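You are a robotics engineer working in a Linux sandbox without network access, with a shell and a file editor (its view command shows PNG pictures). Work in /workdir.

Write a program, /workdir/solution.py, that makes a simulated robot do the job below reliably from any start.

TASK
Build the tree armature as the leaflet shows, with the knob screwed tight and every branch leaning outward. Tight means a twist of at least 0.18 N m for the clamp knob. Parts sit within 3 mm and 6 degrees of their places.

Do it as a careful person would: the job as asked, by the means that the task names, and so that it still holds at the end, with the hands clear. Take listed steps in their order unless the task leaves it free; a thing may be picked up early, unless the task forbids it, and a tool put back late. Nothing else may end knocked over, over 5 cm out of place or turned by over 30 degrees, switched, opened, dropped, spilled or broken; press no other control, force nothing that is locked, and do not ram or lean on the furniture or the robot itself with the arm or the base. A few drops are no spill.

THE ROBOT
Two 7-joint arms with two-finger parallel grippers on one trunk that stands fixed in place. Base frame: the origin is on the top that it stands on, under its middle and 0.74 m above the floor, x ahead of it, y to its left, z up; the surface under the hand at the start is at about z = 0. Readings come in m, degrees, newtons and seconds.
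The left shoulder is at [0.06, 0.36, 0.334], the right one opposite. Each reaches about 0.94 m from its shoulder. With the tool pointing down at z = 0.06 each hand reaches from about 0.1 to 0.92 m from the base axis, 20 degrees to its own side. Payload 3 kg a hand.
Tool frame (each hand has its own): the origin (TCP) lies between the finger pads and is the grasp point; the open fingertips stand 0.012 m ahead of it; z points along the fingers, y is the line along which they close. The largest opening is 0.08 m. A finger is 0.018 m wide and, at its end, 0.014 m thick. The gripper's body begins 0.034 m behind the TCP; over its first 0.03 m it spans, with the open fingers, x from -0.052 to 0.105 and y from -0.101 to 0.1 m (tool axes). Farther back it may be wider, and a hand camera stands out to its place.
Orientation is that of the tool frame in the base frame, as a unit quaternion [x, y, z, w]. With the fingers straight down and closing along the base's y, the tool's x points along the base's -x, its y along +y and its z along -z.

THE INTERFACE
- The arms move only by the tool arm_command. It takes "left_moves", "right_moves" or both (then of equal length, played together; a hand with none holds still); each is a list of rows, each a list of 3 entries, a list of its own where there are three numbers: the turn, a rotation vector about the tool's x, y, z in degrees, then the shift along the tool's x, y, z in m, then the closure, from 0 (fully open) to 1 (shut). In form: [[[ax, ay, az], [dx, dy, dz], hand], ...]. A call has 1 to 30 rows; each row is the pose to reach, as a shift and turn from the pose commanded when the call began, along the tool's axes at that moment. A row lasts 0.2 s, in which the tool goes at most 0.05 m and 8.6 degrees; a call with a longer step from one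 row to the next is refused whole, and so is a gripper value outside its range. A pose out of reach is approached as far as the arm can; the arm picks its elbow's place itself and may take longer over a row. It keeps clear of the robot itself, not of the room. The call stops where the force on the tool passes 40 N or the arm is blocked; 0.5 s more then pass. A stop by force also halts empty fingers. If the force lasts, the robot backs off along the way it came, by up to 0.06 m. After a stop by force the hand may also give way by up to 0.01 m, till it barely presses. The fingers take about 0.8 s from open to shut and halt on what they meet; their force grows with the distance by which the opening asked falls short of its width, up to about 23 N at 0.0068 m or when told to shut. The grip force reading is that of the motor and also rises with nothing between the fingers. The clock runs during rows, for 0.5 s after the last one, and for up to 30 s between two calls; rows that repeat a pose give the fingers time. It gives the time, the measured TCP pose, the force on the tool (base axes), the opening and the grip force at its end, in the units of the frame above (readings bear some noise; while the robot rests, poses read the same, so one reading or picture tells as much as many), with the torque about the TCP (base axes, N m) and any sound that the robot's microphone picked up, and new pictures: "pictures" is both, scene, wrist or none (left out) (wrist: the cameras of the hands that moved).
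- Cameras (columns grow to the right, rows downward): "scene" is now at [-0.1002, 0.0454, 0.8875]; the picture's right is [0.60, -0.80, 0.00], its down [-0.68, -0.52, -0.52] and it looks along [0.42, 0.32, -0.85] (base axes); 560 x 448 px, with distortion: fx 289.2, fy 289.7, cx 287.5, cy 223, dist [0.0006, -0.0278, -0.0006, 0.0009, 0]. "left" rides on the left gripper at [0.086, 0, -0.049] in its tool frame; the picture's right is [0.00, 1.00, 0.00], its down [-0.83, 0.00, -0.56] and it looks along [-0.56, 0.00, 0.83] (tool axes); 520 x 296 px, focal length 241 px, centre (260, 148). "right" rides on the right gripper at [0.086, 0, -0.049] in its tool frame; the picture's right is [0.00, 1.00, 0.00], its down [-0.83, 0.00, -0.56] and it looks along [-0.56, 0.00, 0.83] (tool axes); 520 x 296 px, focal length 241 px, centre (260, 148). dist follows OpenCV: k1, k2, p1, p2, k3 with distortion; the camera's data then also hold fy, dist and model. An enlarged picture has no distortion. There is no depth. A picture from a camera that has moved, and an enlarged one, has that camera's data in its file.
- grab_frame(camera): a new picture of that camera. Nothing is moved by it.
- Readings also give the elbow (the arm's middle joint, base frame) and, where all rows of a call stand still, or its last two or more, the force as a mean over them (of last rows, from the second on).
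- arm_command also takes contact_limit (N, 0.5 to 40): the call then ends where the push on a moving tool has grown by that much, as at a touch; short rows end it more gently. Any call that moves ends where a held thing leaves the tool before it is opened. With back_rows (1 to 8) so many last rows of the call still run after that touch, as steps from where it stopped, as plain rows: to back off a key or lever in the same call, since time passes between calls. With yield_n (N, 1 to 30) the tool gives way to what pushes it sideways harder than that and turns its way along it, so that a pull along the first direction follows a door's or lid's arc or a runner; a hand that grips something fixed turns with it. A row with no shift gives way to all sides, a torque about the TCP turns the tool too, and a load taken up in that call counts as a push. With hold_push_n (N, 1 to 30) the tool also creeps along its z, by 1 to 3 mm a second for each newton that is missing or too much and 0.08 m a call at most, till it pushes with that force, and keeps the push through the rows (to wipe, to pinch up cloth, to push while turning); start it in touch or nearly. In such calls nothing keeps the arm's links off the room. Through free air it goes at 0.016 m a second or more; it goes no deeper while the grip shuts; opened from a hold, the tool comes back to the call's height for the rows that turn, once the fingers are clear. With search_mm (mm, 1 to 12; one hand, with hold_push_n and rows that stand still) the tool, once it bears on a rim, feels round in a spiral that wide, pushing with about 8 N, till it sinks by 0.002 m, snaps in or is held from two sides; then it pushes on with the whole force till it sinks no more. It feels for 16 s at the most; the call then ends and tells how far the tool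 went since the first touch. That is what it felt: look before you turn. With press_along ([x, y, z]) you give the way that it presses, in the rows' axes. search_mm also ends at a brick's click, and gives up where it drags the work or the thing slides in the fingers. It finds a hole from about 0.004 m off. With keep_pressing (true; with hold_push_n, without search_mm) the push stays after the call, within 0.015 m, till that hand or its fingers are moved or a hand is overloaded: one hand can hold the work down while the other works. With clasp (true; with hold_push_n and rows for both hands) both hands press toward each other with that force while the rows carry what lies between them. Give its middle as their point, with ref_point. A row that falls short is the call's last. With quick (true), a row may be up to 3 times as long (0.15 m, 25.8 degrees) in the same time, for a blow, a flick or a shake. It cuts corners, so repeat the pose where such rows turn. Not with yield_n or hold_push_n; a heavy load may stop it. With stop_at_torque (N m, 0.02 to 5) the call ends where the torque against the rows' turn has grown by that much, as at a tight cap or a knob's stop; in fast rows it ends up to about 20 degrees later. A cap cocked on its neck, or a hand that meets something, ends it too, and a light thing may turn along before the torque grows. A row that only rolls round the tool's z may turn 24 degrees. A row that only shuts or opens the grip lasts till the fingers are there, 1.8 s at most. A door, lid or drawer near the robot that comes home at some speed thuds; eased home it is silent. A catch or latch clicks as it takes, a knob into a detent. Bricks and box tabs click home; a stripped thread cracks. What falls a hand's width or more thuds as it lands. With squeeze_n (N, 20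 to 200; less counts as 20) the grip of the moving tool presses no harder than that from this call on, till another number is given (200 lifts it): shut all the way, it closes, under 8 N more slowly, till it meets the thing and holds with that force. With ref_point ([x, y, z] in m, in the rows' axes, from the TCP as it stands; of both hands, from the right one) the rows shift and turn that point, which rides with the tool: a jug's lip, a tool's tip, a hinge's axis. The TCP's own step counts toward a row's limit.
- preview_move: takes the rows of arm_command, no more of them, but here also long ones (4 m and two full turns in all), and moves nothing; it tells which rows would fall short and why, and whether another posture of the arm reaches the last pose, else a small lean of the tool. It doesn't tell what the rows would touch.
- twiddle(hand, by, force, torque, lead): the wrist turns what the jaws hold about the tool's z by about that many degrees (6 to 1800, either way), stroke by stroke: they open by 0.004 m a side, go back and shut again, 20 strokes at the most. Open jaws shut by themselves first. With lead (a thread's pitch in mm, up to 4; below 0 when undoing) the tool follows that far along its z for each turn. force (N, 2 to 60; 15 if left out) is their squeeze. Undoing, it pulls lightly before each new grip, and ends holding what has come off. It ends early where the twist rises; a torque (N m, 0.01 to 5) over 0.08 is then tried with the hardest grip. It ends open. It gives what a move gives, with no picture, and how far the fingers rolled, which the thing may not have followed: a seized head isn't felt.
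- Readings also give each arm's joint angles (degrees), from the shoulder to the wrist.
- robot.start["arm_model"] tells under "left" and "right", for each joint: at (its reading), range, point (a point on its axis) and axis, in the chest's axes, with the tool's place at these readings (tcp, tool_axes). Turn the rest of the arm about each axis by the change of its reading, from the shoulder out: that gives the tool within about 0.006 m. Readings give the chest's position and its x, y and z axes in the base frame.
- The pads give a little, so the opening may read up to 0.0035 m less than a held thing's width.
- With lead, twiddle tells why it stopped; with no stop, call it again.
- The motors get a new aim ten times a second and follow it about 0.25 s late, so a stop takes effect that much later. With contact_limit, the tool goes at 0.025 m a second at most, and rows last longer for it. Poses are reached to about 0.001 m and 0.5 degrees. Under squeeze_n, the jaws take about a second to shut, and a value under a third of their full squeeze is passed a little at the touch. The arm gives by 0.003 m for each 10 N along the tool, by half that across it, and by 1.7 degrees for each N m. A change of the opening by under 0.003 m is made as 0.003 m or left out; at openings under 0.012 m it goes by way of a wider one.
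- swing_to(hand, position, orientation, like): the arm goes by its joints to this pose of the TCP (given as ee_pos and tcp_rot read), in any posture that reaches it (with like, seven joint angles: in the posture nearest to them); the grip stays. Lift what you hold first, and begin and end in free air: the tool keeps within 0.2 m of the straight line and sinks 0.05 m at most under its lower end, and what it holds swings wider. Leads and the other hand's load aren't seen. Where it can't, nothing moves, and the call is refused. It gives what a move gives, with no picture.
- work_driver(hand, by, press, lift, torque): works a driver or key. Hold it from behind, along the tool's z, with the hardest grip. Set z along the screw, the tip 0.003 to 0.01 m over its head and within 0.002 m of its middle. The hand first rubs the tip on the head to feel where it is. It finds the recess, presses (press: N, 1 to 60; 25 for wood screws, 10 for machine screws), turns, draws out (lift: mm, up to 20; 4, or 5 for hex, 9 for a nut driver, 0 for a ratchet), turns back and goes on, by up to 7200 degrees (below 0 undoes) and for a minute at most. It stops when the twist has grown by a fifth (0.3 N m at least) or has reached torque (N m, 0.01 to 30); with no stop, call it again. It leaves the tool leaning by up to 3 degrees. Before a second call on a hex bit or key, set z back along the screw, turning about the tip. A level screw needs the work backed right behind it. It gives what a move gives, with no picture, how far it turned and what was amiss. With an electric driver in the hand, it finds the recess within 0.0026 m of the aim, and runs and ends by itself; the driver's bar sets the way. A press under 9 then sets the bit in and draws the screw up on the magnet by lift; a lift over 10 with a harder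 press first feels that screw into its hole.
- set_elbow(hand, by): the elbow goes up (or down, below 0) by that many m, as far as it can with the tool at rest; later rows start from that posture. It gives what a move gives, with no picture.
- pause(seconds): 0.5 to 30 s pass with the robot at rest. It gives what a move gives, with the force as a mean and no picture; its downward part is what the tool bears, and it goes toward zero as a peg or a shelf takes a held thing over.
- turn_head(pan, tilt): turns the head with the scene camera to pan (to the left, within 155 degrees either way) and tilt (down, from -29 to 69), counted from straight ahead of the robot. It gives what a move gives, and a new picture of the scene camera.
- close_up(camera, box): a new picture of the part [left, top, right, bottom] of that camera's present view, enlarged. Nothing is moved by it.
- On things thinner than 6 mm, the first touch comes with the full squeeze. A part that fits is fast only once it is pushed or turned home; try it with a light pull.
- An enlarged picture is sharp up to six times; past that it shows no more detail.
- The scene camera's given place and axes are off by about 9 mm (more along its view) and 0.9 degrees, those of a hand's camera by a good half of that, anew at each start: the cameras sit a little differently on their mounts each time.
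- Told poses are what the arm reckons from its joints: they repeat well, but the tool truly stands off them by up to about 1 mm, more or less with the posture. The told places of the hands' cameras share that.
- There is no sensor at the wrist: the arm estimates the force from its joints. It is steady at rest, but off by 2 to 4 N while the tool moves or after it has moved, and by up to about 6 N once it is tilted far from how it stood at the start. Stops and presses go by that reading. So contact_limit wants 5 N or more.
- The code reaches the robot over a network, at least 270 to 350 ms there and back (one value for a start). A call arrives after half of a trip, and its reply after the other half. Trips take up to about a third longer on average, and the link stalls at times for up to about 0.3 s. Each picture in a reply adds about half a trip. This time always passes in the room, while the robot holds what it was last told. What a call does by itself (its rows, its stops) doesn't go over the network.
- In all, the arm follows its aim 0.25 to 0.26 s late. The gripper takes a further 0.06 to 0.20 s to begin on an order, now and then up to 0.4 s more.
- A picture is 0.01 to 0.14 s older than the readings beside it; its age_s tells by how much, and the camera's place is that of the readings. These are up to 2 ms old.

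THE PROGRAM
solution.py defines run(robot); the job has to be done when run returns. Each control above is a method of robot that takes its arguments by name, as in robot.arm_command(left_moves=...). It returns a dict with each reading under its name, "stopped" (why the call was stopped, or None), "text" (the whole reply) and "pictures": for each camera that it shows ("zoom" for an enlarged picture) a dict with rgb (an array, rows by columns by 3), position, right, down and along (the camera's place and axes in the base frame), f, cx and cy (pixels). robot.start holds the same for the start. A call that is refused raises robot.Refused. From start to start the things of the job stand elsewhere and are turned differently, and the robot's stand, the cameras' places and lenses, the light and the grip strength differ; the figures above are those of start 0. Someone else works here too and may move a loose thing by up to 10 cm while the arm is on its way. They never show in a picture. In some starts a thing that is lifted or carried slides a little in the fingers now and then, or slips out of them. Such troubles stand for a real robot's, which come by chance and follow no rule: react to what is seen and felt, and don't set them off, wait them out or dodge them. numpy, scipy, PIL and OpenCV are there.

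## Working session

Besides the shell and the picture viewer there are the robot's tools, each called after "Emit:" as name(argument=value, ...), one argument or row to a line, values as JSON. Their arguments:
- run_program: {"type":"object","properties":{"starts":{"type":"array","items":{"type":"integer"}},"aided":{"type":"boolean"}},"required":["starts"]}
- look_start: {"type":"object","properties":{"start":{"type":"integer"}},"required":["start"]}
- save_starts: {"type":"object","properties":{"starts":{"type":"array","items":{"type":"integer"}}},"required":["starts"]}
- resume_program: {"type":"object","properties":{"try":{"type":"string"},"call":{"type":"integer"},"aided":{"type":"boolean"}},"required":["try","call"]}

Start 0 reads:
clock: 0.0
left_ee_pos: [0.3882, 0.5449, 0.2815]
left_tcp_rot: [0.0, 1.0, 0.0, 0.0]
left_contact_force: [0.0, 0.0, 0.0]
left_wrist_torque: [0.0, 0.0, 0.0]
left_grip_width: 0.0801
left_gripper_force: 0.1
left_joint angles: [-31.1, -26.7, 1.6, 153.6, 0.9, 53.0, -30.2]
left_elbow: [0.0031, 0.3228, 0.6529]
right_ee_pos: [0.6061, 0.0128, 0.3461]
right_tcp_rot: [0.0, 1.0, 0.0, 0.0]
right_contact_force: [0.0, 0.0, 0.0]
right_wrist_torque: [0.0, 0.0, 0.0]
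right_grip_width: 0.0801
right_gripper_force: 0.1
right_joint angles: [30.2, 19.7, 4.9, 89.9, -1.7, 70.4, 35.4]
right_elbow: [0.2149, -0.262, 0.6041]
chest position: [-0.0, 0.0, 0.3339]
chest axes: [[1.0, -0.0004, 0.0], [0.0004, 1.0, 0.0], [0.0, 0.0, 1.0]]
head pan, tilt: [37.2, 58.5]
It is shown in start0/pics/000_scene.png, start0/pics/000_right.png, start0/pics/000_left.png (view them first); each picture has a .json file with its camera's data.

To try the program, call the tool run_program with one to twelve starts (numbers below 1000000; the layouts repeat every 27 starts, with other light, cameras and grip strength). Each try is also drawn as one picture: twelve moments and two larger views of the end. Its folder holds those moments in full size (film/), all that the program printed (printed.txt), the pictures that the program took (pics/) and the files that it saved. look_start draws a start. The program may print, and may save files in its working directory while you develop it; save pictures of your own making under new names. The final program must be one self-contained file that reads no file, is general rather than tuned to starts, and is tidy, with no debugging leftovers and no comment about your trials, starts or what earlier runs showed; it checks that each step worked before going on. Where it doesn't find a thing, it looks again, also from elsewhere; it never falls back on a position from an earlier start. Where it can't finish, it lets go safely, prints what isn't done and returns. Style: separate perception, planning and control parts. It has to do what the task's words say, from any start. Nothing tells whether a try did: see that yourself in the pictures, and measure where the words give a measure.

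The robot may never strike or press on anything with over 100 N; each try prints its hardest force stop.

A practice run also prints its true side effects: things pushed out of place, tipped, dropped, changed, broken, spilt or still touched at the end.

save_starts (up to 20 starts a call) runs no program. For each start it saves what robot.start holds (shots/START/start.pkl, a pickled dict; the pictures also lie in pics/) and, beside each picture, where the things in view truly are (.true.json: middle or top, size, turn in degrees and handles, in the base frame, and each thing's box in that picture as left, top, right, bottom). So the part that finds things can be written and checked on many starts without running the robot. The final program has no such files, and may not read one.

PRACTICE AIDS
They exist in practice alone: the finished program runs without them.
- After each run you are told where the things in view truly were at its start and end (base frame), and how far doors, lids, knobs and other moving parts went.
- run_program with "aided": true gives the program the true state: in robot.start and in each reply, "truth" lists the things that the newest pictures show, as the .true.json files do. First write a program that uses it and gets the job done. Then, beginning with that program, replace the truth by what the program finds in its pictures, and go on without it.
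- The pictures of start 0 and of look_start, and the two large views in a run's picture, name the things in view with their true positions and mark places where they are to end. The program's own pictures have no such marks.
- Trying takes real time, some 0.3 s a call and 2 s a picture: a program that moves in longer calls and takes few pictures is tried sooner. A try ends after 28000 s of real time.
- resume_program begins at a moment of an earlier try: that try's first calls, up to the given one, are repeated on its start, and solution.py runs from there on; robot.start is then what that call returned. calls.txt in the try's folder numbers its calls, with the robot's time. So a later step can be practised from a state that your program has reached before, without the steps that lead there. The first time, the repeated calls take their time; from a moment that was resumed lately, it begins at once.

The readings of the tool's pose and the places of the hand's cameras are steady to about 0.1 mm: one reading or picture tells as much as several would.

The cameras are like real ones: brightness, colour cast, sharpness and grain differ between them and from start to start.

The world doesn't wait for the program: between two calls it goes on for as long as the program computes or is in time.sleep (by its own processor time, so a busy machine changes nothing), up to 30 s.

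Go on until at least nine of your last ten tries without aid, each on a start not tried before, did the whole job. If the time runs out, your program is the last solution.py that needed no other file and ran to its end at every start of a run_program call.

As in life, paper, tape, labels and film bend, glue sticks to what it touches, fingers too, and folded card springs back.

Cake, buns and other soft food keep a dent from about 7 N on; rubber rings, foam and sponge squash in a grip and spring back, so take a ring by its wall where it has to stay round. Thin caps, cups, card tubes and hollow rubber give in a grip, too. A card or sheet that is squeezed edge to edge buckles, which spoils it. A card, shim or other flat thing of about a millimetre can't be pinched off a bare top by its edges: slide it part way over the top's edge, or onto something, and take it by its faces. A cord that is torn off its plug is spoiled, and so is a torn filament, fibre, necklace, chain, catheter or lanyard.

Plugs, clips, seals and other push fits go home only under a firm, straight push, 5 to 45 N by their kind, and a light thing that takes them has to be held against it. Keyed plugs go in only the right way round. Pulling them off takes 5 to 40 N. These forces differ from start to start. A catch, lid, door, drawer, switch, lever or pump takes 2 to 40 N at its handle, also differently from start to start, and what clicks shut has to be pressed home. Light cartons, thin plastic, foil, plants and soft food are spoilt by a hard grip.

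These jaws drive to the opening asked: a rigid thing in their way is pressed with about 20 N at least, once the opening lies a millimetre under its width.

```bash
cd /workdir; ls -laR . | head -50; for f in start0/pics/*.json; do echo $f; cat $f; echo; done; nproc; free -g; python3 -c "import cv2, scipy, numpy; print(cv2.__version__, scipy.__version__, numpy.__version__)"; pip list 2>/dev/null
```

```text
.:
total 16
drwxr-xr-x  4 agent agent 4096 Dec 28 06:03 .
drwxr-xr-x 22 root  root  4096 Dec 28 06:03 ..
drwxr-xr-x  2 agent agent 4096 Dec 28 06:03 pics
drwxr-xr-x  3 agent agent 4096 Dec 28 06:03 start0

./pics:
total 8
drwxr-xr-x 2 agent agent 4096 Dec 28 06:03 .
drwxr-xr-x 4 agent agent 4096 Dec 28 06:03 ..

./start0:
total 12
drwxr-xr-x 3 agent agent 4096 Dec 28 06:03 .
drwxr-xr-x 4 agent agent 4096 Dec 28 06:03 ..
drwxr-xr-x 2 agent agent 4096 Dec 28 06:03 pics

./start0/pics:
total 732
drwxr-xr-x 2 agent agent   4096 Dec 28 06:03 .
drwxr-xr-x 3 agent agent   4096 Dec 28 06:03 ..
-rw-r--r-- 1 agent agent    193 Jan  1  1970 000_left.json
-rw-r--r-- 1 agent agent 215646 Jan  1  1970 000_left.png
-rw-r--r-- 1 agent agent    192 Jan  1  1970 000_right.json
-rw-r--r-- 1 agent agent 141006 Jan  1  1970 000_right.png
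-rw-r--r-- 1 agent agent    277 Jan  1  1970 000_scene.json
-rw-r--r-- 1 agent agent 364814 Jan  1  1970 000_scene.png
start0/pics/000_left.json
{"position": [0.303, 0.544, 0.3293], "right": [0.0008, 1.0, 0.0013], "down": [0.8265, -0.0013, 0.5629], "along": [0.5629, 0.0006, -0.8265], "f": 241.2, "cx": 260.0, "cy": 148.0, "age_s": 0.037}
start0/pics/000_right.json
{"position": [0.52, 0.0134, 0.3956], "right": [0.001, 1.0, 0.0016], "down": [0.8267, -0.0017, 0.5626], "along": [0.5626, 0.0008, -0.8267], "f": 241.2, "cx": 260.0, "cy": 148.0, "age_s": 0.038}
start0/pics/000_scene.json
{"position": [-0.1002, 0.0454, 0.8875], "right": [0.6044, -0.7967, 0.0], "down": [-0.679, -0.5151, -0.5231], "along": [0.4168, 0.3162, -0.8523], "f": 289.2, "cx": 287.5, "cy": 223.0, "fy": 289.7, "dist": [0.0006, -0.0278, -0.0006, 0.0009, 0], "model": "radial", "age_s": 0.033}
2
               total        used        free      shared  buff/cache   available
Mem:               3           0           3           0           0           3
Swap:              0           0           0
4.12.0 1.16.1 2.3.5
```

View /workdir/start0/pics/000_scene.png

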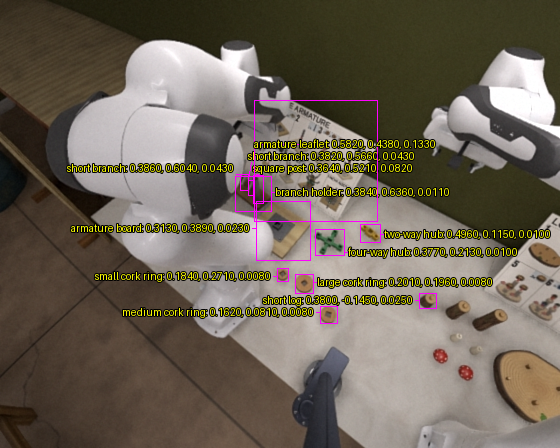

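View /workdir/start0/pics/000_right.png

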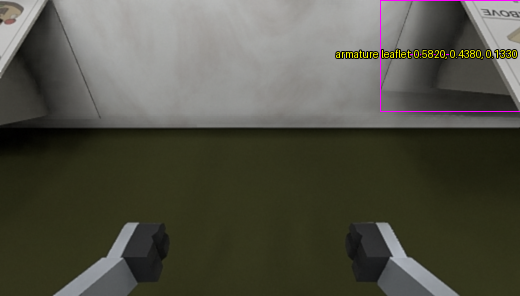

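View /workdir/start0/pics/000_left.png

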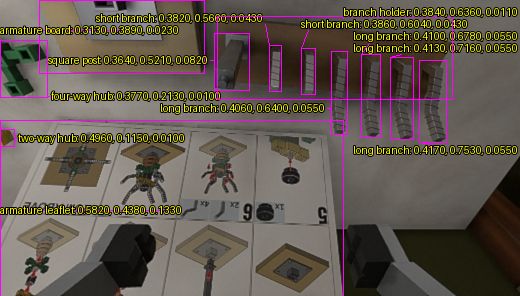

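Emit:
save_starts(
  starts=[0,1,2,3,4,5,6,7,8,9,10,11,12,13],
)

```text
shots/0: start.pkl, pics/000_scene.true.json, pics/000_right.true.json, pics/000_left.true.json
shots/1: start.pkl, pics/000_scene.true.json, pics/000_right.true.json, pics/000_left.true.json
shots/2: start.pkl, pics/000_scene.true.json, pics/000_right.true.json, pics/000_left.true.json
shots/3: start.pkl, pics/000_scene.true.json, pics/000_right.true.json, pics/000_left.true.json
shots/4: start.pkl, pics/000_scene.true.json, pics/000_right.true.json, pics/000_left.true.json
shots/5: start.pkl, pics/000_scene.true.json, pics/000_right.true.json, pics/000_left.true.json
shots/6: start.pkl, pics/000_scene.true.json, pics/000_right.true.json, pics/000_left.true.json
shots/7: start.pkl, pics/000_scene.true.json, pics/000_right.true.json, pics/000_left.true.json
shots/8: start.pkl, pics/000_scene.true.json, pics/000_right.true.json, pics/000_left.true.json
shots/9: start.pkl, pics/000_scene.true.json, pics/000_right.true.json, pics/000_left.true.json
shots/10: start.pkl, pics/000_scene.true.json, pics/000_right.true.json, pics/000_left.true.json
shots/11: start.pkl, pics/000_scene.true.json, pics/000_right.true.json, pics/000_left.true.json
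shots/12: start.pkl, pics/000_scene.true.json, pics/000_right.true.json, pics/000_left.true.json
shots/13: start.pkl, pics/000_scene.true.json, pics/000_right.true.json, pics/000_left.true.json
```

Emit:
look_start(
  start=1,
)

```text
clock: 0.0
left_ee_pos: [0.4493, 0.5327, 0.3531]
left_tcp_rot: [0.0, 1.0, 0.0, 0.0]
left_contact_force: [0.0, 0.0, 0.0]
left_wrist_torque: [0.0, 0.0, 0.0]
left_grip_width: 0.0799
left_gripper_force: 0.0
left_joint angles: [-22.0, -22.1, -1.8, 138.7, -0.8, 63.4, -23.3]
left_elbow: [0.02, 0.346, 0.6581]
right_ee_pos: [0.561, 0.0661, 0.249]
right_tcp_rot: [0.001, 1.0, 0.001, 0.0]
right_contact_force: [0.0, 0.0, 0.0]
right_wrist_torque: [0.0, 0.0, 0.0]
right_grip_width: 0.0799
right_gripper_force: 0.1
right_joint angles: [36.2, 23.4, 4.7, 98.9, -2.2, 57.7, 41.8]
right_elbow: [0.2179, -0.2359, 0.5911]
chest position: [-0.0, -0.0001, 0.334]
chest axes: [[1.0, -0.0004, 0.0], [0.0004, 1.0, 0.0], [0.0, 0.0, 1.0]]
head pan, tilt: [28.5, 62.5]
pictures: runs/002_start1/pics/000_scene.png, runs/002_start1/pics/000_right.png, runs/002_start1/pics/000_left.png
```

```bash
cd /workdir; ls shots/0 shots/0/pics; cat shots/0/pics/000_scene.true.json; echo; cat shots/0/pics/000_left.true.json; python3 -c "
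import pickle
d=pickle.load(open('shots/0/start.pkl','rb'))
for k,v in d.items():
    if k=='pictures':
        for c,p in v.items(): print(c,{a:(b if a!='rgb' else b.shape) for a,b in p.items()})
    else: print(k,repr(v))
"
```

```text
shots/0:
pics
start.pkl

shots/0/pics:
000_left.json
000_left.png
000_left.true.json
000_right.json
000_right.png
000_right.true.json
000_scene.json
000_scene.png
000_scene.true.json
{"time_s": 0.0, "things": [{"name": "armature board", "centre": [0.313, 0.389, 0.023], "size": [0.17, 0.17, 0.045], "yaw": -90.0, "tilt": 0, "foot_top_z": [0.0, 0.045], "box": [256, 201, 310, 260]}, {"name": "square post", "centre": [0.364, 0.521, 0.082], "size": [0.028, 0.028, 0.153], "yaw": -95.0, "tilt": 0, "foot_top_z": [0.005, 0.158], "box": [253, 175, 263, 203]}, {"name": "large cork ring", "centre": [0.201, 0.196, 0.008], "size": [0.058, 0.058, 0.016], "yaw": -107.0, "tilt": 0, "foot_top_z": [0.0, 0.016], "box": [295, 274, 313, 293]}, {"name": "medium cork ring", "centre": [0.162, 0.081, 0.008], "size": [0.048, 0.048, 0.016], "yaw": -74.0, "tilt": 0, "foot_top_z": [0.0, 0.016], "box": [320, 306, 337, 323]}, {"name": "small cork ring", "centre": [0.184, 0.271, 0.008], "size": [0.038, 0.038, 0.016], "yaw": -107.0, "tilt": 0, "foot_top_z": [0.0, 0.016], "box": [277, 268, 288, 281]}, {"name": "four-way hub", "centre": [0.377, 0.213, 0.01], "size": [0.104, 0.104, 0.02], "yaw": -87.0, "tilt": 0, "foot_top_z": [0.0, 0.02], "box": [315, 229, 344, 255]}, {"name": "two-way hub", "centre": [0.496, 0.115, 0.01], "size": [0.07, 0.026, 0.02], "yaw": -101.0, "tilt": 0, "foot_top_z": [0.0, 0.02], "box": [360, 224, 380, 242]}, {"name": "long branch", "centre": [0.417, 0.753, 0.055], "size": [0.067, 0.01, 0.102], "yaw": -5.0, "tilt": 3, "foot_top_z": [0.002, 0.108]},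 {"name": "long branch", "centre": [0.413, 0.716, 0.055], "size": [0.067, 0.01, 0.102], "yaw": -5.0, "tilt": 3, "foot_top_z": [0.002, 0.108]}, {"name": "long branch", "centre": [0.41, 0.678, 0.055], "size": [0.067, 0.01, 0.102], "yaw": -5.0, "tilt": 3, "foot_top_z": [0.002, 0.108]}, {"name": "long branch", "centre": [0.406, 0.64, 0.055], "size": [0.067, 0.01, 0.102], "yaw": -5.0, "tilt": 3, "foot_top_z": [0.002, 0.108]}, {"name": "short branch", "centre": [0.386, 0.604, 0.043], "size": [0.034, 0.01, 0.077], "yaw": -5.0, "tilt": 3, "foot_top_z": [0.004, 0.082], "box": [240, 174, 248, 190]}, {"name": "short branch", "centre": [0.382, 0.566, 0.043], "size": [0.034, 0.01, 0.077], "yaw": -5.0, "tilt": 3, "foot_top_z": [0.004, 0.082], "box": [248, 180, 254, 195]}, {"name": "branch holder", "centre": [0.384, 0.636, 0.011], "size": [0.28, 0.073, 0.022], "yaw": -95.0, "tilt": 0, "foot_top_z": [0.0, 0.022], "box": [235, 176, 271, 211]}, {"name": "armature leaflet", "centre": [0.582, 0.438, 0.133], "size": [0.42, 0.193, 0.265], "yaw": -94.0, "tilt": 0, "foot_top_z": [0.0, 0.265], "box": [254, 100, 377, 221]}, {"name": "short log", "centre": [0.38, -0.145, 0.025], "size": [0.037, 0.035, 0.049], "yaw": -100.0, "tilt": 0, "foot_top_z": [0.0, 0.049], "box": [419, 293, 436, 308]}]}
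{"time_s": 0.0, "things": [{"name": "armature board", "centre": [0.313, 0.389, 0.023], "size": [0.17, 0.17, 0.045], "yaw": -90.0, "tilt": 0, "foot_top_z": [0.0, 0.045], "box": [39, 0, 204, 73]}, {"name": "square post", "centre": [0.364, 0.521, 0.082], "size": [0.028, 0.028, 0.153], "yaw": -95.0, "tilt": 0, "foot_top_z": [0.005, 0.158], "box": [214, 33, 249, 90]}, {"name": "large cork ring", "centre": [0.201, 0.196, 0.008], "size": [0.058, 0.058, 0.016], "yaw": -107.0, "tilt": 0, "foot_top_z": [0.0, 0.016]}, {"name": "medium cork ring", "centre": [0.162, 0.081, 0.008], "size": [0.048, 0.048, 0.016], "yaw": -74.0, "tilt": 0, "foot_top_z": [0.0, 0.016]}, {"name": "small cork ring", "centre": [0.184, 0.271, 0.008], "size": [0.038, 0.038, 0.016], "yaw": -107.0, "tilt": 0, "foot_top_z": [0.0, 0.016]}, {"name": "four-way hub", "centre": [0.377, 0.213, 0.01], "size": [0.104, 0.104, 0.02], "yaw": -87.0, "tilt": 0, "foot_top_z": [0.0, 0.02], "box": [0, 40, 47, 97]}, {"name": "two-way hub", "centre": [0.496, 0.115, 0.01], "size": [0.07, 0.026, 0.02], "yaw": -101.0, "tilt": 0, "foot_top_z": [0.0, 0.02], "box": [0, 129, 14, 146]}, {"name": "long branch", "centre": [0.417, 0.753, 0.055], "size": [0.067, 0.01, 0.102], "yaw": -5.0, "tilt": 3, "foot_top_z": [0.002, 0.108], "box": [419, 60, 446, 142]}, {"name": "long branch", "centre": [0.413, 0.716, 0.055], "size": [0.067, 0.01, 0.102], "yaw": -5.0, "tilt": 3, "foot_top_z": [0.002, 0.108], "box": [390, 57, 413, 139]}, {"name": "long branch", "centre": [0.41, 0.678, 0.055], "size": [0.067, 0.01, 0.102], "yaw": -5.0, "tilt": 3, "foot_top_z": [0.002, 0.108], "box": [361, 54, 380, 137]}, {"name": "long branch", "centre": [0.406, 0.64, 0.055], "size": [0.067, 0.01, 0.102], "yaw": -5.0, "tilt": 3, "foot_top_z": [0.002, 0.108], "box": [331, 51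, 347, 134]}, {"name": "short branch", "centre": [0.386, 0.604, 0.043], "size": [0.034, 0.01, 0.077], "yaw": -5.0, "tilt": 3, "foot_top_z": [0.004, 0.082], "box": [301, 48, 315, 94]}, {"name": "short branch", "centre": [0.382, 0.566, 0.043], "size": [0.034, 0.01, 0.077], "yaw": -5.0, "tilt": 3, "foot_top_z": [0.004, 0.082], "box": [269, 45, 281, 91]}, {"name": "branch holder", "centre": [0.384, 0.636, 0.011], "size": [0.28, 0.073, 0.022], "yaw": -95.0, "tilt": 0, "foot_top_z": [0.0, 0.022], "box": [217, 16, 452, 99]}, {"name": "armature leaflet", "centre": [0.582, 0.438, 0.133], "size": [0.42, 0.193, 0.265], "yaw": -94.0, "tilt": 0, "foot_top_z": [0.0, 0.265], "box": [0, 120, 343, 296]}, {"name": "short log", "centre": [0.38, -0.145, 0.025], "size": [0.037, 0.035, 0.049], "yaw": -100.0, "tilt": 0, "foot_top_z": [0.0, 0.049]}]}stopped None
text 'clock: 0.0\nleft_ee_pos: [0.3882, 0.5449, 0.2815]\nleft_tcp_rot: [0.0, 1.0, 0.0, 0.0]\nleft_contact_force: [0.0, 0.0, 0.0]\nleft_wrist_torque: [0.0, 0.0, 0.0]\nleft_grip_width: 0.0801\nleft_gripper_force: 0.1\nleft_joint angles: [-31.1, -26.7, 1.6, 153.6, 0.9, 53.0, -30.2]\nleft_elbow: [0.0031, 0.3228, 0.6529]\nright_ee_pos: [0.6061, 0.0128, 0.3461]\nright_tcp_rot: [0.0, 1.0, 0.0, 0.0]\nright_contact_force: [0.0, 0.0, 0.0]\nright_wrist_torque: [0.0, 0.0, 0.0]\nright_grip_width: 0.0801\nright_gripper_force: 0.1\nright_joint angles: [30.2, 19.7, 4.9, 89.9, -1.7, 70.4, 35.4]\nright_elbow: [0.2149, -0.262, 0.6041]\nchest position: [-0.0, 0.0, 0.3339]\nchest axes: [[1.0, -0.0004, 0.0], [0.0004, 1.0, 0.0], [0.0, 0.0, 1.0]]\nhead pan, tilt: [37.2, 58.5]'
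clock 0.0
left_ee_pos [0.3882, 0.5449, 0.2815]
left_tcp_rot [0.0, 1.0, 0.0, 0.0]
left_contact_force [0.0, 0.0, 0.0]
left_wrist_torque [0.0, 0.0, 0.0]
left_grip_width 0.0801
left_gripper_force 0.1
left_joint angles [-31.1, -26.7, 1.6, 153.6, 0.9, 53.0, -30.2]
left_elbow [0.0031, 0.3228, 0.6529]
right_ee_pos [0.6061, 0.0128, 0.3461]
right_tcp_rot [0.0, 1.0, 0.0, 0.0]
right_contact_force [0.0, 0.0, 0.0]
right_wrist_torque [0.0, 0.0, 0.0]
right_grip_width 0.0801
right_gripper_force 0.1
right_joint angles [30.2, 19.7, 4.9, 89.9, -1.7, 70.4, 35.4]
right_elbow [0.2149, -0.262, 0.6041]
chest position [-0.0, 0.0, 0.3339]
chest axes [[1.0, -0.0004, 0.0], [0.0004, 1.0, 0.0], [0.0, 0.0, 1.0]]
head pan, tilt [37.2, 58.5]
scene {'position': array([-0.1002,  0.0454,  0.8875]), 'right': array([ 0.6044, -0.7967,  0.    ]), 'down': array([-0.679 , -0.5151, -0.5231]), 'along': array([ 0.4168,  0.3162, -0.8523]), 'f': 289.2, 'cx': 287.5, 'cy': 223.0, 'fy': 289.7, 'dist': array([ 0.0006, -0.0278, -0.0006,  0.0009,  0.    ]), 'model': 'radial', 'age_s': 0.033, 'rgb': (448, 560, 3)}
right {'position': array([0.52  , 0.0134, 0.3956]), 'right': array([0.001 , 1.    , 0.0016]), 'down': array([ 0.8267, -0.0017,  0.5626]), 'along': array([ 5.626e-01,  8.000e-04, -8.267e-01]), 'f': 241.2, 'cx': 260.0, 'cy': 148.0, 'age_s': 0.038, 'rgb': (296, 520, 3)}
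left {'position': array([0.303 , 0.544 , 0.3293]), 'right': array([8.0e-04, 1.0e+00, 1.3e-03]), 'down': array([ 0.8265, -0.0013,  0.5629]), 'along': array([ 5.629e-01,  6.000e-04, -8.265e-01]), 'f': 241.2, 'cx': 260.0, 'cy': 148.0, 'age_s': 0.037, 'rgb': (296, 520, 3)}
arm_model {'left': {'at': [-31.05, -26.66, 1.6, 153.59, 0.91, 53.03, -30.18], 'range': [[-164.0, 164.0], [-99.0, 99.0], [-164.0, 164.0], [6.0, 174.0], [-164.0, 164.0], [-33.0, 179.0], [-209.0, 119.0]], 'point': [[0.06, 0.36, 0.0], [0.06, 0.36, 0.0], [-0.0614, 0.2869, 0.2825], [0.0029, 0.3229, 0.3194], [0.3118, 0.5009, 0.1546], [0.3118, 0.5009, 0.1546], [0.3879, 0.5451, 0.0477]], 'axis': [[0.0, 0.0, -1.0], [-0.5159, 0.8567, 0.0], [0.3843, 0.2314, -0.8937], [-0.4942, 0.8693, 0.0126], [-0.6911, -0.4016, 0.601], [-0.5025, 0.8646, -0.0001], [-0.0005, -0.0002, 1.0]], 'slides': [False, False, False, False, False, False, False], 'tcp': [0.388, 0.5452, -0.0523], 'tool_axes': [[-1.0, 0.0002, -0.0005], [0.0002, 1.0, 0.0002], [0.0005, 0.0002, -1.0]]}, 'right': {'at': [30.16, 19.7, 4.93, 89.9, -1.74, 70.43, 35.4], 'range': [[-164.0, 164.0], [-99.0, 99.0], [-164.0, 164.0], [6.0, 174.0], [-164.0, 164.0], [-33.0, 179.0], [-209.0, 119.0]], 'point': [[0.06, -0.36, 0.0], [0.06, -0.36, 0.0], [0.1521, -0.3065, 0.2975], [0.2154, -0.2615, 0.2698], [0.5344, -0.0379, 0.2192], [0.5344, -0.0379, 0.2192], [0.6062, 0.0131, 0.1122]], 'axis': [[0.0, 0.0, 1.0], [-0.5025, 0.8646, 0.0], [0.2915, 0.1694, 0.9415], [-0.5706, 0.8207, 0.029], [0.7683, 0.5459, -0.3343], [-0.5791, 0.8153, 0.0004], [0.0003, 0.0007, -1.0]], 'slides': [False, False, False, False, False, False, False], 'tcp': [0.6062, 0.0132, 0.0122], 'tool_axes': [[-1.0, 0.0003, -0.0003], [0.0003, 1.0, 0.0007], [0.0003, 0.0007, -1.0]]}}
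```

View /workdir/runs/002_start1/pics/000_scene.png

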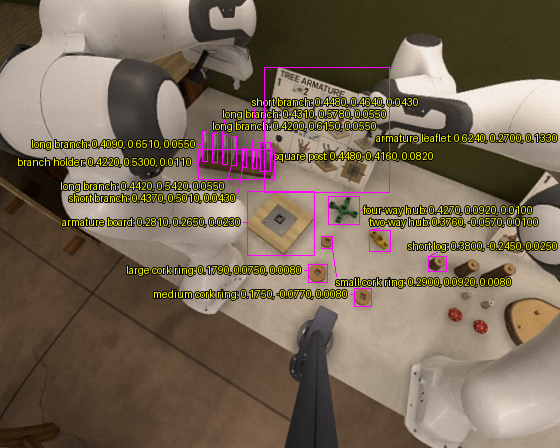

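```bash
cd /workdir; mkdir -p tmp; python3 -c "
import pickle, numpy as np, cv2, json
ims=[]
for s in range(12):
    d=pickle.load(open(f'shots/{s}/start.pkl','rb'))
    ims.append(d['pictures']['scene']['rgb'][:,:,::-1])
for k in range(2):
    m=np.vstack([np.hstack(ims[k*6:k*6+3]),np.hstack(ims[k*6+3:k*6+6])])
    cv2.imwrite(f'tmp/m{k}.png',m)
for s in range(14):
    print('---',s)
    seen={}
    for c in ['scene','left','right']:
        for t in json.load(open(f'shots/{s}/pics/000_{c}.true.json'))['things']:
            seen[(t['name'],tuple(t['centre']))]=t
    for k,t in seen.items():
        if 'branch' in t['name'] and 'holder' not in t['name']: continue
        print(t['name'],t['centre'],t['size'],t['yaw'],t['tilt'], {a:b for a,b in t.items() if a not in ('name','centre','size','yaw','tilt','box','foot_top_z')})
"
```

```text
--- 0
armature board [0.313, 0.389, 0.023] [0.17, 0.17, 0.045] -90.0 0 {}
square post [0.364, 0.521, 0.082] [0.028, 0.028, 0.153] -95.0 0 {}
large cork ring [0.201, 0.196, 0.008] [0.058, 0.058, 0.016] -107.0 0 {}
medium cork ring [0.162, 0.081, 0.008] [0.048, 0.048, 0.016] -74.0 0 {}
small cork ring [0.184, 0.271, 0.008] [0.038, 0.038, 0.016] -107.0 0 {}
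four-way hub [0.377, 0.213, 0.01] [0.104, 0.104, 0.02] -87.0 0 {}
two-way hub [0.496, 0.115, 0.01] [0.07, 0.026, 0.02] -101.0 0 {}
branch holder [0.384, 0.636, 0.011] [0.28, 0.073, 0.022] -95.0 0 {}
armature leaflet [0.582, 0.438, 0.133] [0.42, 0.193, 0.265] -94.0 0 {}
short log [0.38, -0.145, 0.025] [0.037, 0.035, 0.049] -100.0 0 {}
--- 1
armature board [0.281, 0.265, 0.023] [0.17, 0.17, 0.045] -100.0 0 {}
square post [0.448, 0.416, 0.082] [0.028, 0.028, 0.153] -73.0 0 {}
large cork ring [0.179, 0.075, 0.008] [0.058, 0.058, 0.016] -107.0 0 {}
medium cork ring [0.175, -0.077, 0.008] [0.048, 0.048, 0.016] -82.0 0 {}
small cork ring [0.29, 0.092, 0.008] [0.038, 0.038, 0.016] -84.0 0 {}
four-way hub [0.427, 0.092, 0.01] [0.104, 0.104, 0.02] -89.0 0 {}
two-way hub [0.376, -0.057, 0.01] [0.07, 0.026, 0.02] -115.0 0 {}
armature leaflet [0.624, 0.27, 0.133] [0.42, 0.193, 0.265] -90.0 0 {}
branch holder [0.422, 0.53, 0.011] [0.28, 0.073, 0.022] -73.0 0 {}
short log [0.38, -0.245, 0.025] [0.037, 0.035, 0.049] -100.0 0 {}
--- 2
armature board [0.306, 0.286, 0.023] [0.17, 0.17, 0.045] -85.0 0 {}
square post [0.452, 0.382, 0.082] [0.028, 0.028, 0.153] -88.0 0 {}
large cork ring [0.148, 0.093, 0.008] [0.058, 0.058, 0.016] -85.0 0 {}
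medium cork ring [0.311, -0.074, 0.008] [0.048, 0.048, 0.016] -92.0 0 {}
small cork ring [0.222, 0.123, 0.008] [0.038, 0.038, 0.016] -78.0 0 {}
four-way hub [0.394, 0.095, 0.01] [0.104, 0.104, 0.02] -93.0 0 {}
spacer [0.277, 0.44, 0.015] [0.024, 0.024, 0.03] -92.0 0 {}
two-way hub [0.508, -0.028, 0.01] [0.07, 0.026, 0.02] -90.0 0 {}
armature leaflet [0.626, 0.274, 0.133] [0.42, 0.193, 0.265] -90.0 0 {}
branch holder [0.458, 0.499, 0.011] [0.28, 0.073, 0.022] -88.0 0 {}
--- 3
armature board [0.304, 0.268, 0.023] [0.17, 0.17, 0.045] -86.0 0 {}
square post [0.393, 0.457, 0.082] [0.028, 0.028, 0.153] -87.0 0 {}
large cork ring [0.203, 0.069, 0.008] [0.058, 0.058, 0.016] -97.0 0 {}
medium cork ring [0.168, -0.02, 0.008] [0.048, 0.048, 0.016] -77.0 0 {}
small cork ring [0.276, 0.069, 0.008] [0.038, 0.038, 0.016] -73.0 0 {}
four-way hub [0.378, 0.077, 0.01] [0.104, 0.104, 0.02] -94.0 0 {}
spacer [0.327, 0.393, 0.015] [0.024, 0.024, 0.03] -96.0 0 {}
two-way hub [0.503, 0.005, 0.01] [0.07, 0.026, 0.02] -81.0 0 {}
clamp knob [0.292, 0.5, 0.01] [0.03, 0.03, 0.02] -146.0 0 {}
branch holder [0.396, 0.573, 0.011] [0.28, 0.073, 0.022] -87.0 0 {}
--- 4
armature board [0.364, 0.255, 0.023] [0.17, 0.17, 0.045] -81.0 0 {}
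square post [0.393, 0.455, 0.082] [0.028, 0.028, 0.153] -101.0 0 {}
large cork ring [0.184, 0.103, 0.008] [0.058, 0.058, 0.016] -103.0 0 {}
medium cork ring [0.213, -0.056, 0.008] [0.048, 0.048, 0.016] -112.0 0 {}
small cork ring [0.143, 0.231, 0.008] [0.038, 0.038, 0.016] -119.0 0 {}
four-way hub [0.402, 0.084, 0.01] [0.104, 0.104, 0.02] -95.0 0 {}
spacer [0.37, 0.389, 0.015] [0.024, 0.024, 0.03] -53.0 0 {}
two-way hub [0.492, -0.047, 0.01] [0.07, 0.026, 0.02] -101.0 0 {}
clamp knob [0.218, 0.384, 0.01] [0.03, 0.03, 0.02] -148.0 0 {}
armature leaflet [0.607, 0.239, 0.133] [0.42, 0.193, 0.265] -92.0 0 {}
--- 5
armature board [0.355, 0.363, 0.023] [0.17, 0.17, 0.045] -81.0 0 {}
square post [0.378, 0.528, 0.082] [0.028, 0.028, 0.153] -102.0 0 {}
large cork ring [0.293, 0.146, 0.008] [0.058, 0.058, 0.016] -81.0 0 {}
medium cork ring [0.236, 0.058, 0.008] [0.048, 0.048, 0.016] -125.0 0 {}
small cork ring [0.302, 0.223, 0.008] [0.038, 0.038, 0.016] -107.0 0 {}
four-way hub [0.398, 0.192, 0.01] [0.104, 0.104, 0.02] -94.0 0 {}
two-way hub [0.371, 0.057, 0.01] [0.07, 0.026, 0.02] -90.0 0 {}
clamp knob [0.306, 0.61, 0.01] [0.03, 0.03, 0.02] 155.0 0 {}
branch holder [0.409, 0.64, 0.011] [0.28, 0.073, 0.022] -102.0 0 {}
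armature leaflet [0.613, 0.341, 0.133] [0.42, 0.193, 0.265] -89.0 0 {}
--- 6
armature board [0.355, 0.277, 0.023] [0.17, 0.17, 0.045] -102.0 0 {}
square post [0.375, 0.455, 0.082] [0.028, 0.028, 0.153] -109.0 0 {}
large cork ring [0.178, 0.027, 0.008] [0.058, 0.058, 0.016] -100.0 0 {}
medium cork ring [0.276, -0.022, 0.008] [0.048, 0.048, 0.016] -57.0 0 {}
small cork ring [0.235, 0.096, 0.008] [0.038, 0.038, 0.016] -93.0 0 {}
four-way hub [0.438, 0.096, 0.01] [0.104, 0.104, 0.02] -78.0 0 {}
spacer [0.296, 0.44, 0.015] [0.024, 0.024, 0.03] -102.0 0 {}
two-way hub [0.401, -0.05, 0.01] [0.07, 0.026, 0.02] -112.0 0 {}
clamp knob [0.297, 0.543, 0.01] [0.03, 0.03, 0.02] -149.0 0 {}
branch holder [0.42, 0.562, 0.011] [0.28, 0.073, 0.022] -109.0 0 {}
--- 7
armature board [0.293, 0.274, 0.023] [0.17, 0.17, 0.045] -84.0 0 {}
square post [0.457, 0.387, 0.082] [0.028, 0.028, 0.153] -88.0 0 {}
large cork ring [0.182, 0.051, 0.008] [0.058, 0.058, 0.016] -114.0 0 {}
medium cork ring [0.332, 0.026, 0.008] [0.048, 0.048, 0.016] -86.0 0 {}
small cork ring [0.23, 0.133, 0.008] [0.038, 0.038, 0.016] -120.0 0 {}
four-way hub [0.442, 0.096, 0.01] [0.104, 0.104, 0.02] -79.0 0 {}
spacer [0.268, 0.397, 0.015] [0.024, 0.024, 0.03] -77.0 0 {}
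two-way hub [0.414, -0.062, 0.01] [0.07, 0.026, 0.02] -103.0 0 {}
branch holder [0.462, 0.504, 0.011] [0.28, 0.073, 0.022] -88.0 0 {}
armature leaflet [0.62, 0.272, 0.133] [0.42, 0.193, 0.265] -89.0 0 {}
--- 8
armature board [0.335, 0.255, 0.023] [0.17, 0.17, 0.045] -83.0 0 {}
square post [0.358, 0.407, 0.082] [0.028, 0.028, 0.153] -102.0 0 {}
large cork ring [0.278, 0.044, 0.008] [0.058, 0.058, 0.016] -88.0 0 {}
medium cork ring [0.188, -0.022, 0.008] [0.048, 0.048, 0.016] -63.0 0 {}
small cork ring [0.147, 0.189, 0.008] [0.038, 0.038, 0.016] -88.0 0 {}
four-way hub [0.404, 0.083, 0.01] [0.104, 0.104, 0.02] -81.0 0 {}
spacer [0.294, 0.41, 0.015] [0.024, 0.024, 0.03] -76.0 0 {}
two-way hub [0.371, -0.079, 0.01] [0.07, 0.026, 0.02] -89.0 0 {}
armature leaflet [0.613, 0.197, 0.133] [0.42, 0.193, 0.265] -91.0 0 {}
branch holder [0.391, 0.519, 0.011] [0.28, 0.073, 0.022] -102.0 0 {}
--- 9
armature board [0.353, 0.274, 0.023] [0.17, 0.17, 0.045] -92.0 0 {}
square post [0.408, 0.43, 0.082] [0.028, 0.028, 0.153] -89.0 0 {}
large cork ring [0.181, 0.117, 0.008] [0.058, 0.058, 0.016] -118.0 0 {}
medium cork ring [0.177, -0.069, 0.008] [0.048, 0.048, 0.016] -98.0 0 {}
small cork ring [0.276, 0.123, 0.008] [0.038, 0.038, 0.016] -103.0 0 {}
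four-way hub [0.387, 0.09, 0.01] [0.104, 0.104, 0.02] -109.0 0 {}
spacer [0.337, 0.396, 0.015] [0.024, 0.024, 0.03] -116.0 0 {}
two-way hub [0.481, -0.052, 0.01] [0.07, 0.026, 0.02] -116.0 0 {}
branch holder [0.415, 0.546, 0.011] [0.28, 0.073, 0.022] -89.0 0 {}
armature leaflet [0.617, 0.248, 0.133] [0.42, 0.193, 0.265] -90.0 0 {}
--- 10
armature board [0.369, 0.259, 0.023] [0.17, 0.17, 0.045] -93.0 0 {}
square post [0.359, 0.42, 0.082] [0.028, 0.028, 0.153] -98.0 0 {}
large cork ring [0.185, 0.06, 0.008] [0.058, 0.058, 0.016] -71.0 0 {}
medium cork ring [0.246, -0.022, 0.008] [0.048, 0.048, 0.016] -91.0 0 {}
small cork ring [0.188, 0.141, 0.008] [0.038, 0.038, 0.016] -100.0 0 {}
four-way hub [0.396, 0.095, 0.01] [0.104, 0.104, 0.02] -97.0 0 {}
spacer [0.282, 0.448, 0.015] [0.024, 0.024, 0.03] -60.0 0 {}
two-way hub [0.4, -0.03, 0.01] [0.07, 0.026, 0.02] -70.0 0 {}
clamp knob [0.272, 0.5, 0.01] [0.03, 0.03, 0.02] 174.0 0 {}
armature leaflet [0.602, 0.243, 0.133] [0.42, 0.193, 0.265] -85.0 0 {}
--- 11
armature board [0.344, 0.265, 0.023] [0.17, 0.17, 0.045] -83.0 0 {}
square post [0.376, 0.457, 0.082] [0.028, 0.028, 0.153] -107.0 0 {}
large cork ring [0.176, 0.025, 0.008] [0.058, 0.058, 0.016] -87.0 0 {}
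medium cork ring [0.266, 0.005, 0.008] [0.048, 0.048, 0.016] -111.0 0 {}
small cork ring [0.205, 0.208, 0.008] [0.038, 0.038, 0.016] -60.0 0 {}
four-way hub [0.386, 0.076, 0.01] [0.104, 0.104, 0.02] -79.0 0 {}
two-way hub [0.379, -0.077, 0.01] [0.07, 0.026, 0.02] -87.0 0 {}
clamp knob [0.271, 0.48, 0.01] [0.03, 0.03, 0.02] 166.0 0 {}
armature leaflet [0.594, 0.152, 0.133] [0.42, 0.193, 0.265] -98.0 0 {}
branch holder [0.419, 0.565, 0.011] [0.28, 0.073, 0.022] -107.0 0 {}
--- 12
armature board [0.331, 0.371, 0.023] [0.17, 0.17, 0.045] -101.0 0 {}
square post [0.436, 0.522, 0.082] [0.028, 0.028, 0.153] -76.0 0 {}
large cork ring [0.178, 0.185, 0.008] [0.058, 0.058, 0.016] -92.0 0 {}
medium cork ring [0.168, 0.06, 0.008] [0.048, 0.048, 0.016] -115.0 0 {}
small cork ring [0.272, 0.204, 0.008] [0.038, 0.038, 0.016] -77.0 0 {}
four-way hub [0.386, 0.17, 0.01] [0.104, 0.104, 0.02] -94.0 0 {}
two-way hub [0.47, 0.077, 0.01] [0.07, 0.026, 0.02] -91.0 0 {}
branch holder [0.416, 0.637, 0.011] [0.28, 0.073, 0.022] -76.0 0 {}
short log [0.38, -0.145, 0.025] [0.037, 0.035, 0.049] -100.0 0 {}
armature leaflet [0.611, 0.352, 0.133] [0.42, 0.193, 0.265] -89.0 0 {}
--- 13
armature board [0.352, 0.28, 0.023] [0.17, 0.17, 0.045] -88.0 0 {}
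square post [0.396, 0.413, 0.082] [0.028, 0.028, 0.153] -92.0 0 {}
large cork ring [0.288, 0.044, 0.008] [0.058, 0.058, 0.016] -85.0 0 {}
medium cork ring [0.309, -0.051, 0.008] [0.048, 0.048, 0.016] -102.0 0 {}
small cork ring [0.281, 0.143, 0.008] [0.038, 0.038, 0.016] -121.0 0 {}
four-way hub [0.404, 0.079, 0.01] [0.104, 0.104, 0.02] -79.0 0 {}
two-way hub [0.374, -0.047, 0.01] [0.07, 0.026, 0.02] -102.0 0 {}
branch holder [0.407, 0.529, 0.011] [0.28, 0.073, 0.022] -92.0 0 {}
armature leaflet [0.622, 0.2, 0.133] [0.42, 0.193, 0.265] -91.0 0 {}
```

View /workdir/tmp/m0.png

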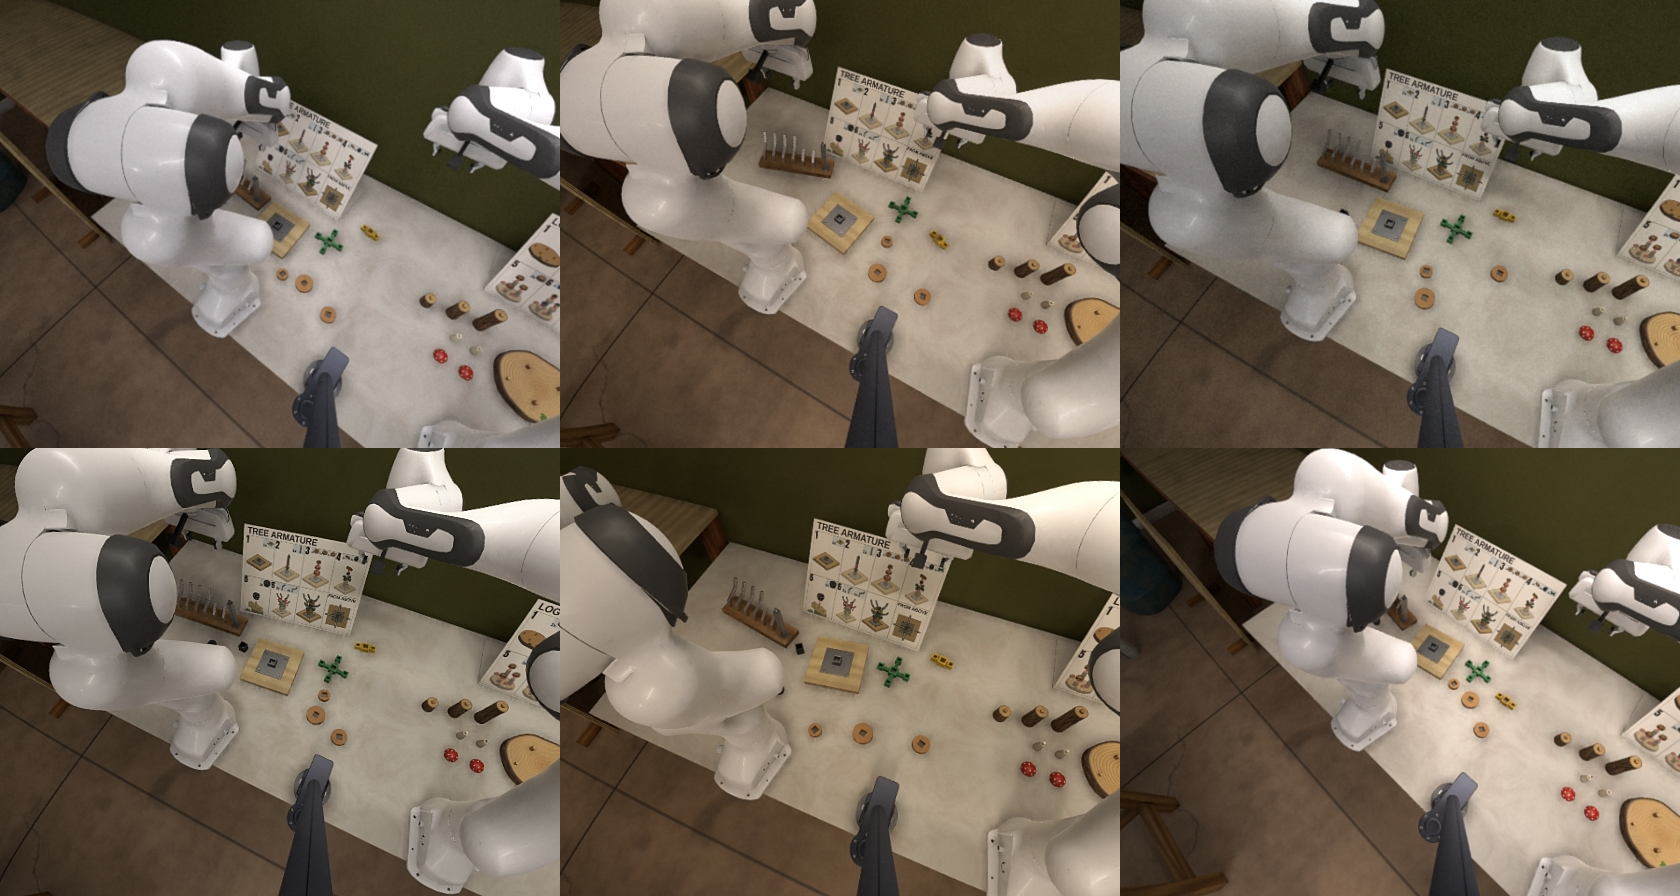

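```bash
cd /workdir; cat > solution.py <<'EOF'
import numpy as np, cv2
def run(robot):
    r = robot.arm_command(right_moves=[[[0,0,0],[0,-0.045*(i+1),0],0] for i in range(6)], pictures="scene")
    print(r['text'])
    for name, box in dict(all=[230,65,385,195], a=[238,72,310,140], b=[300,78,378,146], c=[236,120,310,188], d=[296,124,372,192], board=[230,180,320,255], hubs=[305,185,395,255], rings=[290,230,365,300], holder=[165,120,260,210]).items():
        z = robot.close_up(camera="scene", box=box)
        p = z['pictures']['zoom']
        print(name, p['rgb'].shape, {k:v for k,v in p.items() if k!='rgb'})
        cv2.imwrite(f'z_{name}.png', p['rgb'][:,:,::-1])
    print(z['text'])
    print([a for a in dir(robot) if not a.startswith('_')])
EOF
```

```text
(no output)
```

Emit:
run_program(
  starts=[3],
  aided=true,
)

```text
start 3: the program ran to its end; ended at 8 s after 10 calls; force stops 0; side effects: none; picture: runs/003_start3/film.png
truly, at the start (base frame, m): armature board middle [0.304, 0.268, 0.023], turned -86.0 degrees; square post middle [0.393, 0.457, 0.082], turned -87.0 degrees; large cork ring middle [0.203, 0.069, 0.008], turned -97.0 degrees; medium cork ring middle [0.168, -0.02, 0.008], turned -77.0 degrees; small cork ring middle [0.276, 0.069, 0.008], turned -73.0 degrees; four-way hub middle [0.378, 0.077, 0.01], turned -94.0 degrees; spacer middle [0.327, 0.393, 0.015], turned -96.0 degrees; two-way hub middle [0.503, 0.005, 0.01], turned -81.0 degrees; long branch middle [0.411, 0.694, 0.055], turned 3.0 degrees; long branch middle [0.413, 0.657, 0.055], turned 3.0 degrees; long branch middle [0.415, 0.619, 0.055], turned 3.0 degrees; long branch middle [0.417, 0.581, 0.055], turned 3.0 degrees; short branch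 middle [0.402, 0.542, 0.043], turned 3.0 degrees; short branch middle [0.404, 0.504, 0.043], turned 3.0 degrees; clamp knob middle [0.292, 0.5, 0.01], turned -146.0 degrees; branch holder middle [0.396, 0.573, 0.011], turned -87.0 degrees
truly, at the end (base frame, m): armature board middle [0.304, 0.268, 0.023], turned -86.0 degrees; square post middle [0.393, 0.457, 0.082], turned -87.0 degrees; large cork ring middle [0.203, 0.069, 0.008], turned -97.0 degrees; medium cork ring middle [0.168, -0.02, 0.008], turned -77.0 degrees; small cork ring middle [0.276, 0.069, 0.008], turned -73.0 degrees; four-way hub middle [0.378, 0.077, 0.01], turned -94.0 degrees; spacer middle [0.327, 0.393, 0.015], turned -96.0 degrees; two-way hub middle [0.503, 0.005, 0.01], turned -81.0 degrees; long branch middle [0.411, 0.694, 0.055], turned 3.0 degrees; long branch middle [0.413, 0.657, 0.055], turned 3.0 degrees; long branch middle [0.415, 0.619, 0.055], turned 3.0 degrees; long branch middle [0.417, 0.581, 0.055], turned 3.0 degrees; short branch middle [0.402, 0.542, 0.043], turned 3.0 degrees; short branch middle [0.404, 0.504, 0.043], turned 3.0 degrees; clamp knob middle [0.292, 0.5, 0.01], turned -146.0 degrees; branch holder middle [0.396, 0.573, 0.011], turned -87.0 degrees
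 position: [-0.0001, 0.0001, 0.3341]
chest axes: [[1.0, 0.0, 0.0], [0.0, 1.0, 0.0], [0.0, 0.0, 1.0]]
head pan, tilt: [24.7, 62.8]
all (445, 560, 3) {'position': array([-0.0971,  0.0289,  0.882 ]), 'right': array([ 0.4175, -0.9087,  0.    ]), 'down': array([-0.808 , -0.3712, -0.4574]), 'along': array([ 0.4157,  0.191 , -0.8892]), 'f': 985.0, 'cx': 211.5, 'cy': 540.9, 'age_s': 0.079}
a (445, 560, 3) {'position': array([-0.0971,  0.0289,  0.882 ]), 'right': array([ 0.4175, -0.9087,  0.    ]), 'down': array([-0.808 , -0.3712, -0.4574]), 'along': array([ 0.4157,  0.191 , -0.8892]), 'f': 1881.0, 'cx': 368.7, 'cy': 986.0, 'age_s': 0.092}
b (445, 560, 3) {'position': array([-0.0971,  0.0289,  0.882 ]), 'right': array([ 0.4175, -0.9087,  0.    ]), 'down': array([-0.808 , -0.3712, -0.4575]), 'along': array([ 0.4157,  0.191 , -0.8892]), 'f': 1881.0, 'cx': -56.7, 'cy': 947.0, 'age_s': 0.089}
c (445, 560, 3) {'position': array([-0.0971,  0.0289,  0.882 ]), 'right': array([ 0.4175, -0.9087,  0.    ]), 'down': array([-0.808 , -0.3712, -0.4575]), 'along': array([ 0.4157,  0.191 , -0.8892]), 'f': 1888.7, 'cx': 375.2, 'cy': 674.5, 'age_s': 0.106}
d (445, 560, 3) {'position': array([-0.0971,  0.0289,  0.882 ]), 'right': array([ 0.4175, -0.9087,  0.    ]), 'down': array([-0.808 , -0.3712, -0.4575]), 'along': array([ 0.4157,  0.191 , -0.8892]), 'f': 1891.4, 'cx': -25.3, 'cy': 648.4, 'age_s': 0.089}
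board (445, 560, 3) {'position': array([-0.0971,  0.0289,  0.882 ]), 'right': array([ 0.4175, -0.9087,  0.    ]), 'down': array([-0.808 , -0.3712, -0.4574]), 'along': array([ 0.4157,  0.191 , -0.8892]), 'f': 1714.3, 'cx': 354.4, 'cy': 255.2, 'age_s': 0.086}
hubs (445, 560, 3) {'position': array([-0.0971,  0.0289,  0.882 ]), 'right': array([ 0.4175, -0.9087,  0.    ]), 'down': array([-0.808 , -0.3712, -0.4575]), 'along': array([ 0.4157,  0.191 , -0.8892]), 'f': 1792.6, 'cx': -108.8, 'cy': 241.2, 'age_s': 0.082}
rings (445, 560, 3) {'position': array([-0.0971,  0.0289,  0.882 ]), 'right': array([ 0.4175, -0.9087,  0.    ]), 'down': array([-0.808 , -0.3712, -0.4575]), 'along': array([ 0.4157,  0.191 , -0.8892]), 'f': 1835.8, 'cx': 25.0, 'cy': -44.7, 'age_s': 0.099}
holder (445, 560, 3) {'position': array([-0.0971,  0.0289,  0.882 ]), 'right': array([ 0.4175, -0.9087,  0.    ]), 'down': array([-0.808 , -0.3712, -0.4575]), 'along': array([ 0.4157,  0.191 , -0.8892]), 'f': 1424.4, 'cx': 651.9, 'cy': 509.5, 'age_s': 0.102}
4.95 times; it has an f, cx and cy of its own
['Refused', 'start']
```

```bash
cd /workdir; ls -R runs/003_start3; cat runs/003_start3/calls.txt; cd runs/003_start3; python3 -c "
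import cv2, numpy as np, glob
def L(n):
    return cv2.imread(glob.glob('**/z_%s.png'%n,recursive=True)[0])
m=np.vstack([np.hstack([L('a'),L('b')]),np.hstack([L('c'),L('d')])])
cv2.imwrite('/workdir/tmp/leaf.png',cv2.resize(m,None,fx=1.5,fy=1.5,interpolation=cv2.INTER_CUBIC))
m=np.vstack([np.hstack([L('board'),L('hubs')]),np.hstack([L('rings'),L('holder')])])
cv2.imwrite('/workdir/tmp/parts.png',cv2.resize(m,None,fx=1.5,fy=1.5,interpolation=cv2.INTER_CUBIC))
"
```

```text
runs/003_start3:
calls.txt
film
film.png
pics
printed.txt
solution.py
z_a.png
z_all.png
z_b.png
z_board.png
z_c.png
z_d.png
z_holder.png
z_hubs.png
z_rings.png

runs/003_start3/film:
00_0s.png
01_0s.png
02_0s.png
03_3s.png
04_3s.png
05_3s.png
06_3s.png
07_3s.png
08_3s.png
09_8s.png
10_8s.png
11_8s.png

runs/003_start3/pics:
000_left.json
000_left.png
000_right.json
000_right.png
000_scene.json
000_scene.png
001_scene.json
001_scene.png
002_zoom.json
002_zoom.png
003_zoom.json
003_zoom.png
004_zoom.json
004_zoom.png
005_zoom.json
005_zoom.png
006_zoom.json
006_zoom.png
007_zoom.json
007_zoom.png
008_zoom.json
008_zoom.png
009_zoom.json
009_zoom.png
010_zoom.json
010_zoom.png
1 2.6 s arm_command
2 3.2 s close_up
3 3.7 s close_up
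4 4.3 s close_up
5 4.8 s close_up
6 5.4 s close_up
7 5.9 s close_up
8 6.4 s close_up
9 7.0 s close_up
10 7.5 s close_up
```

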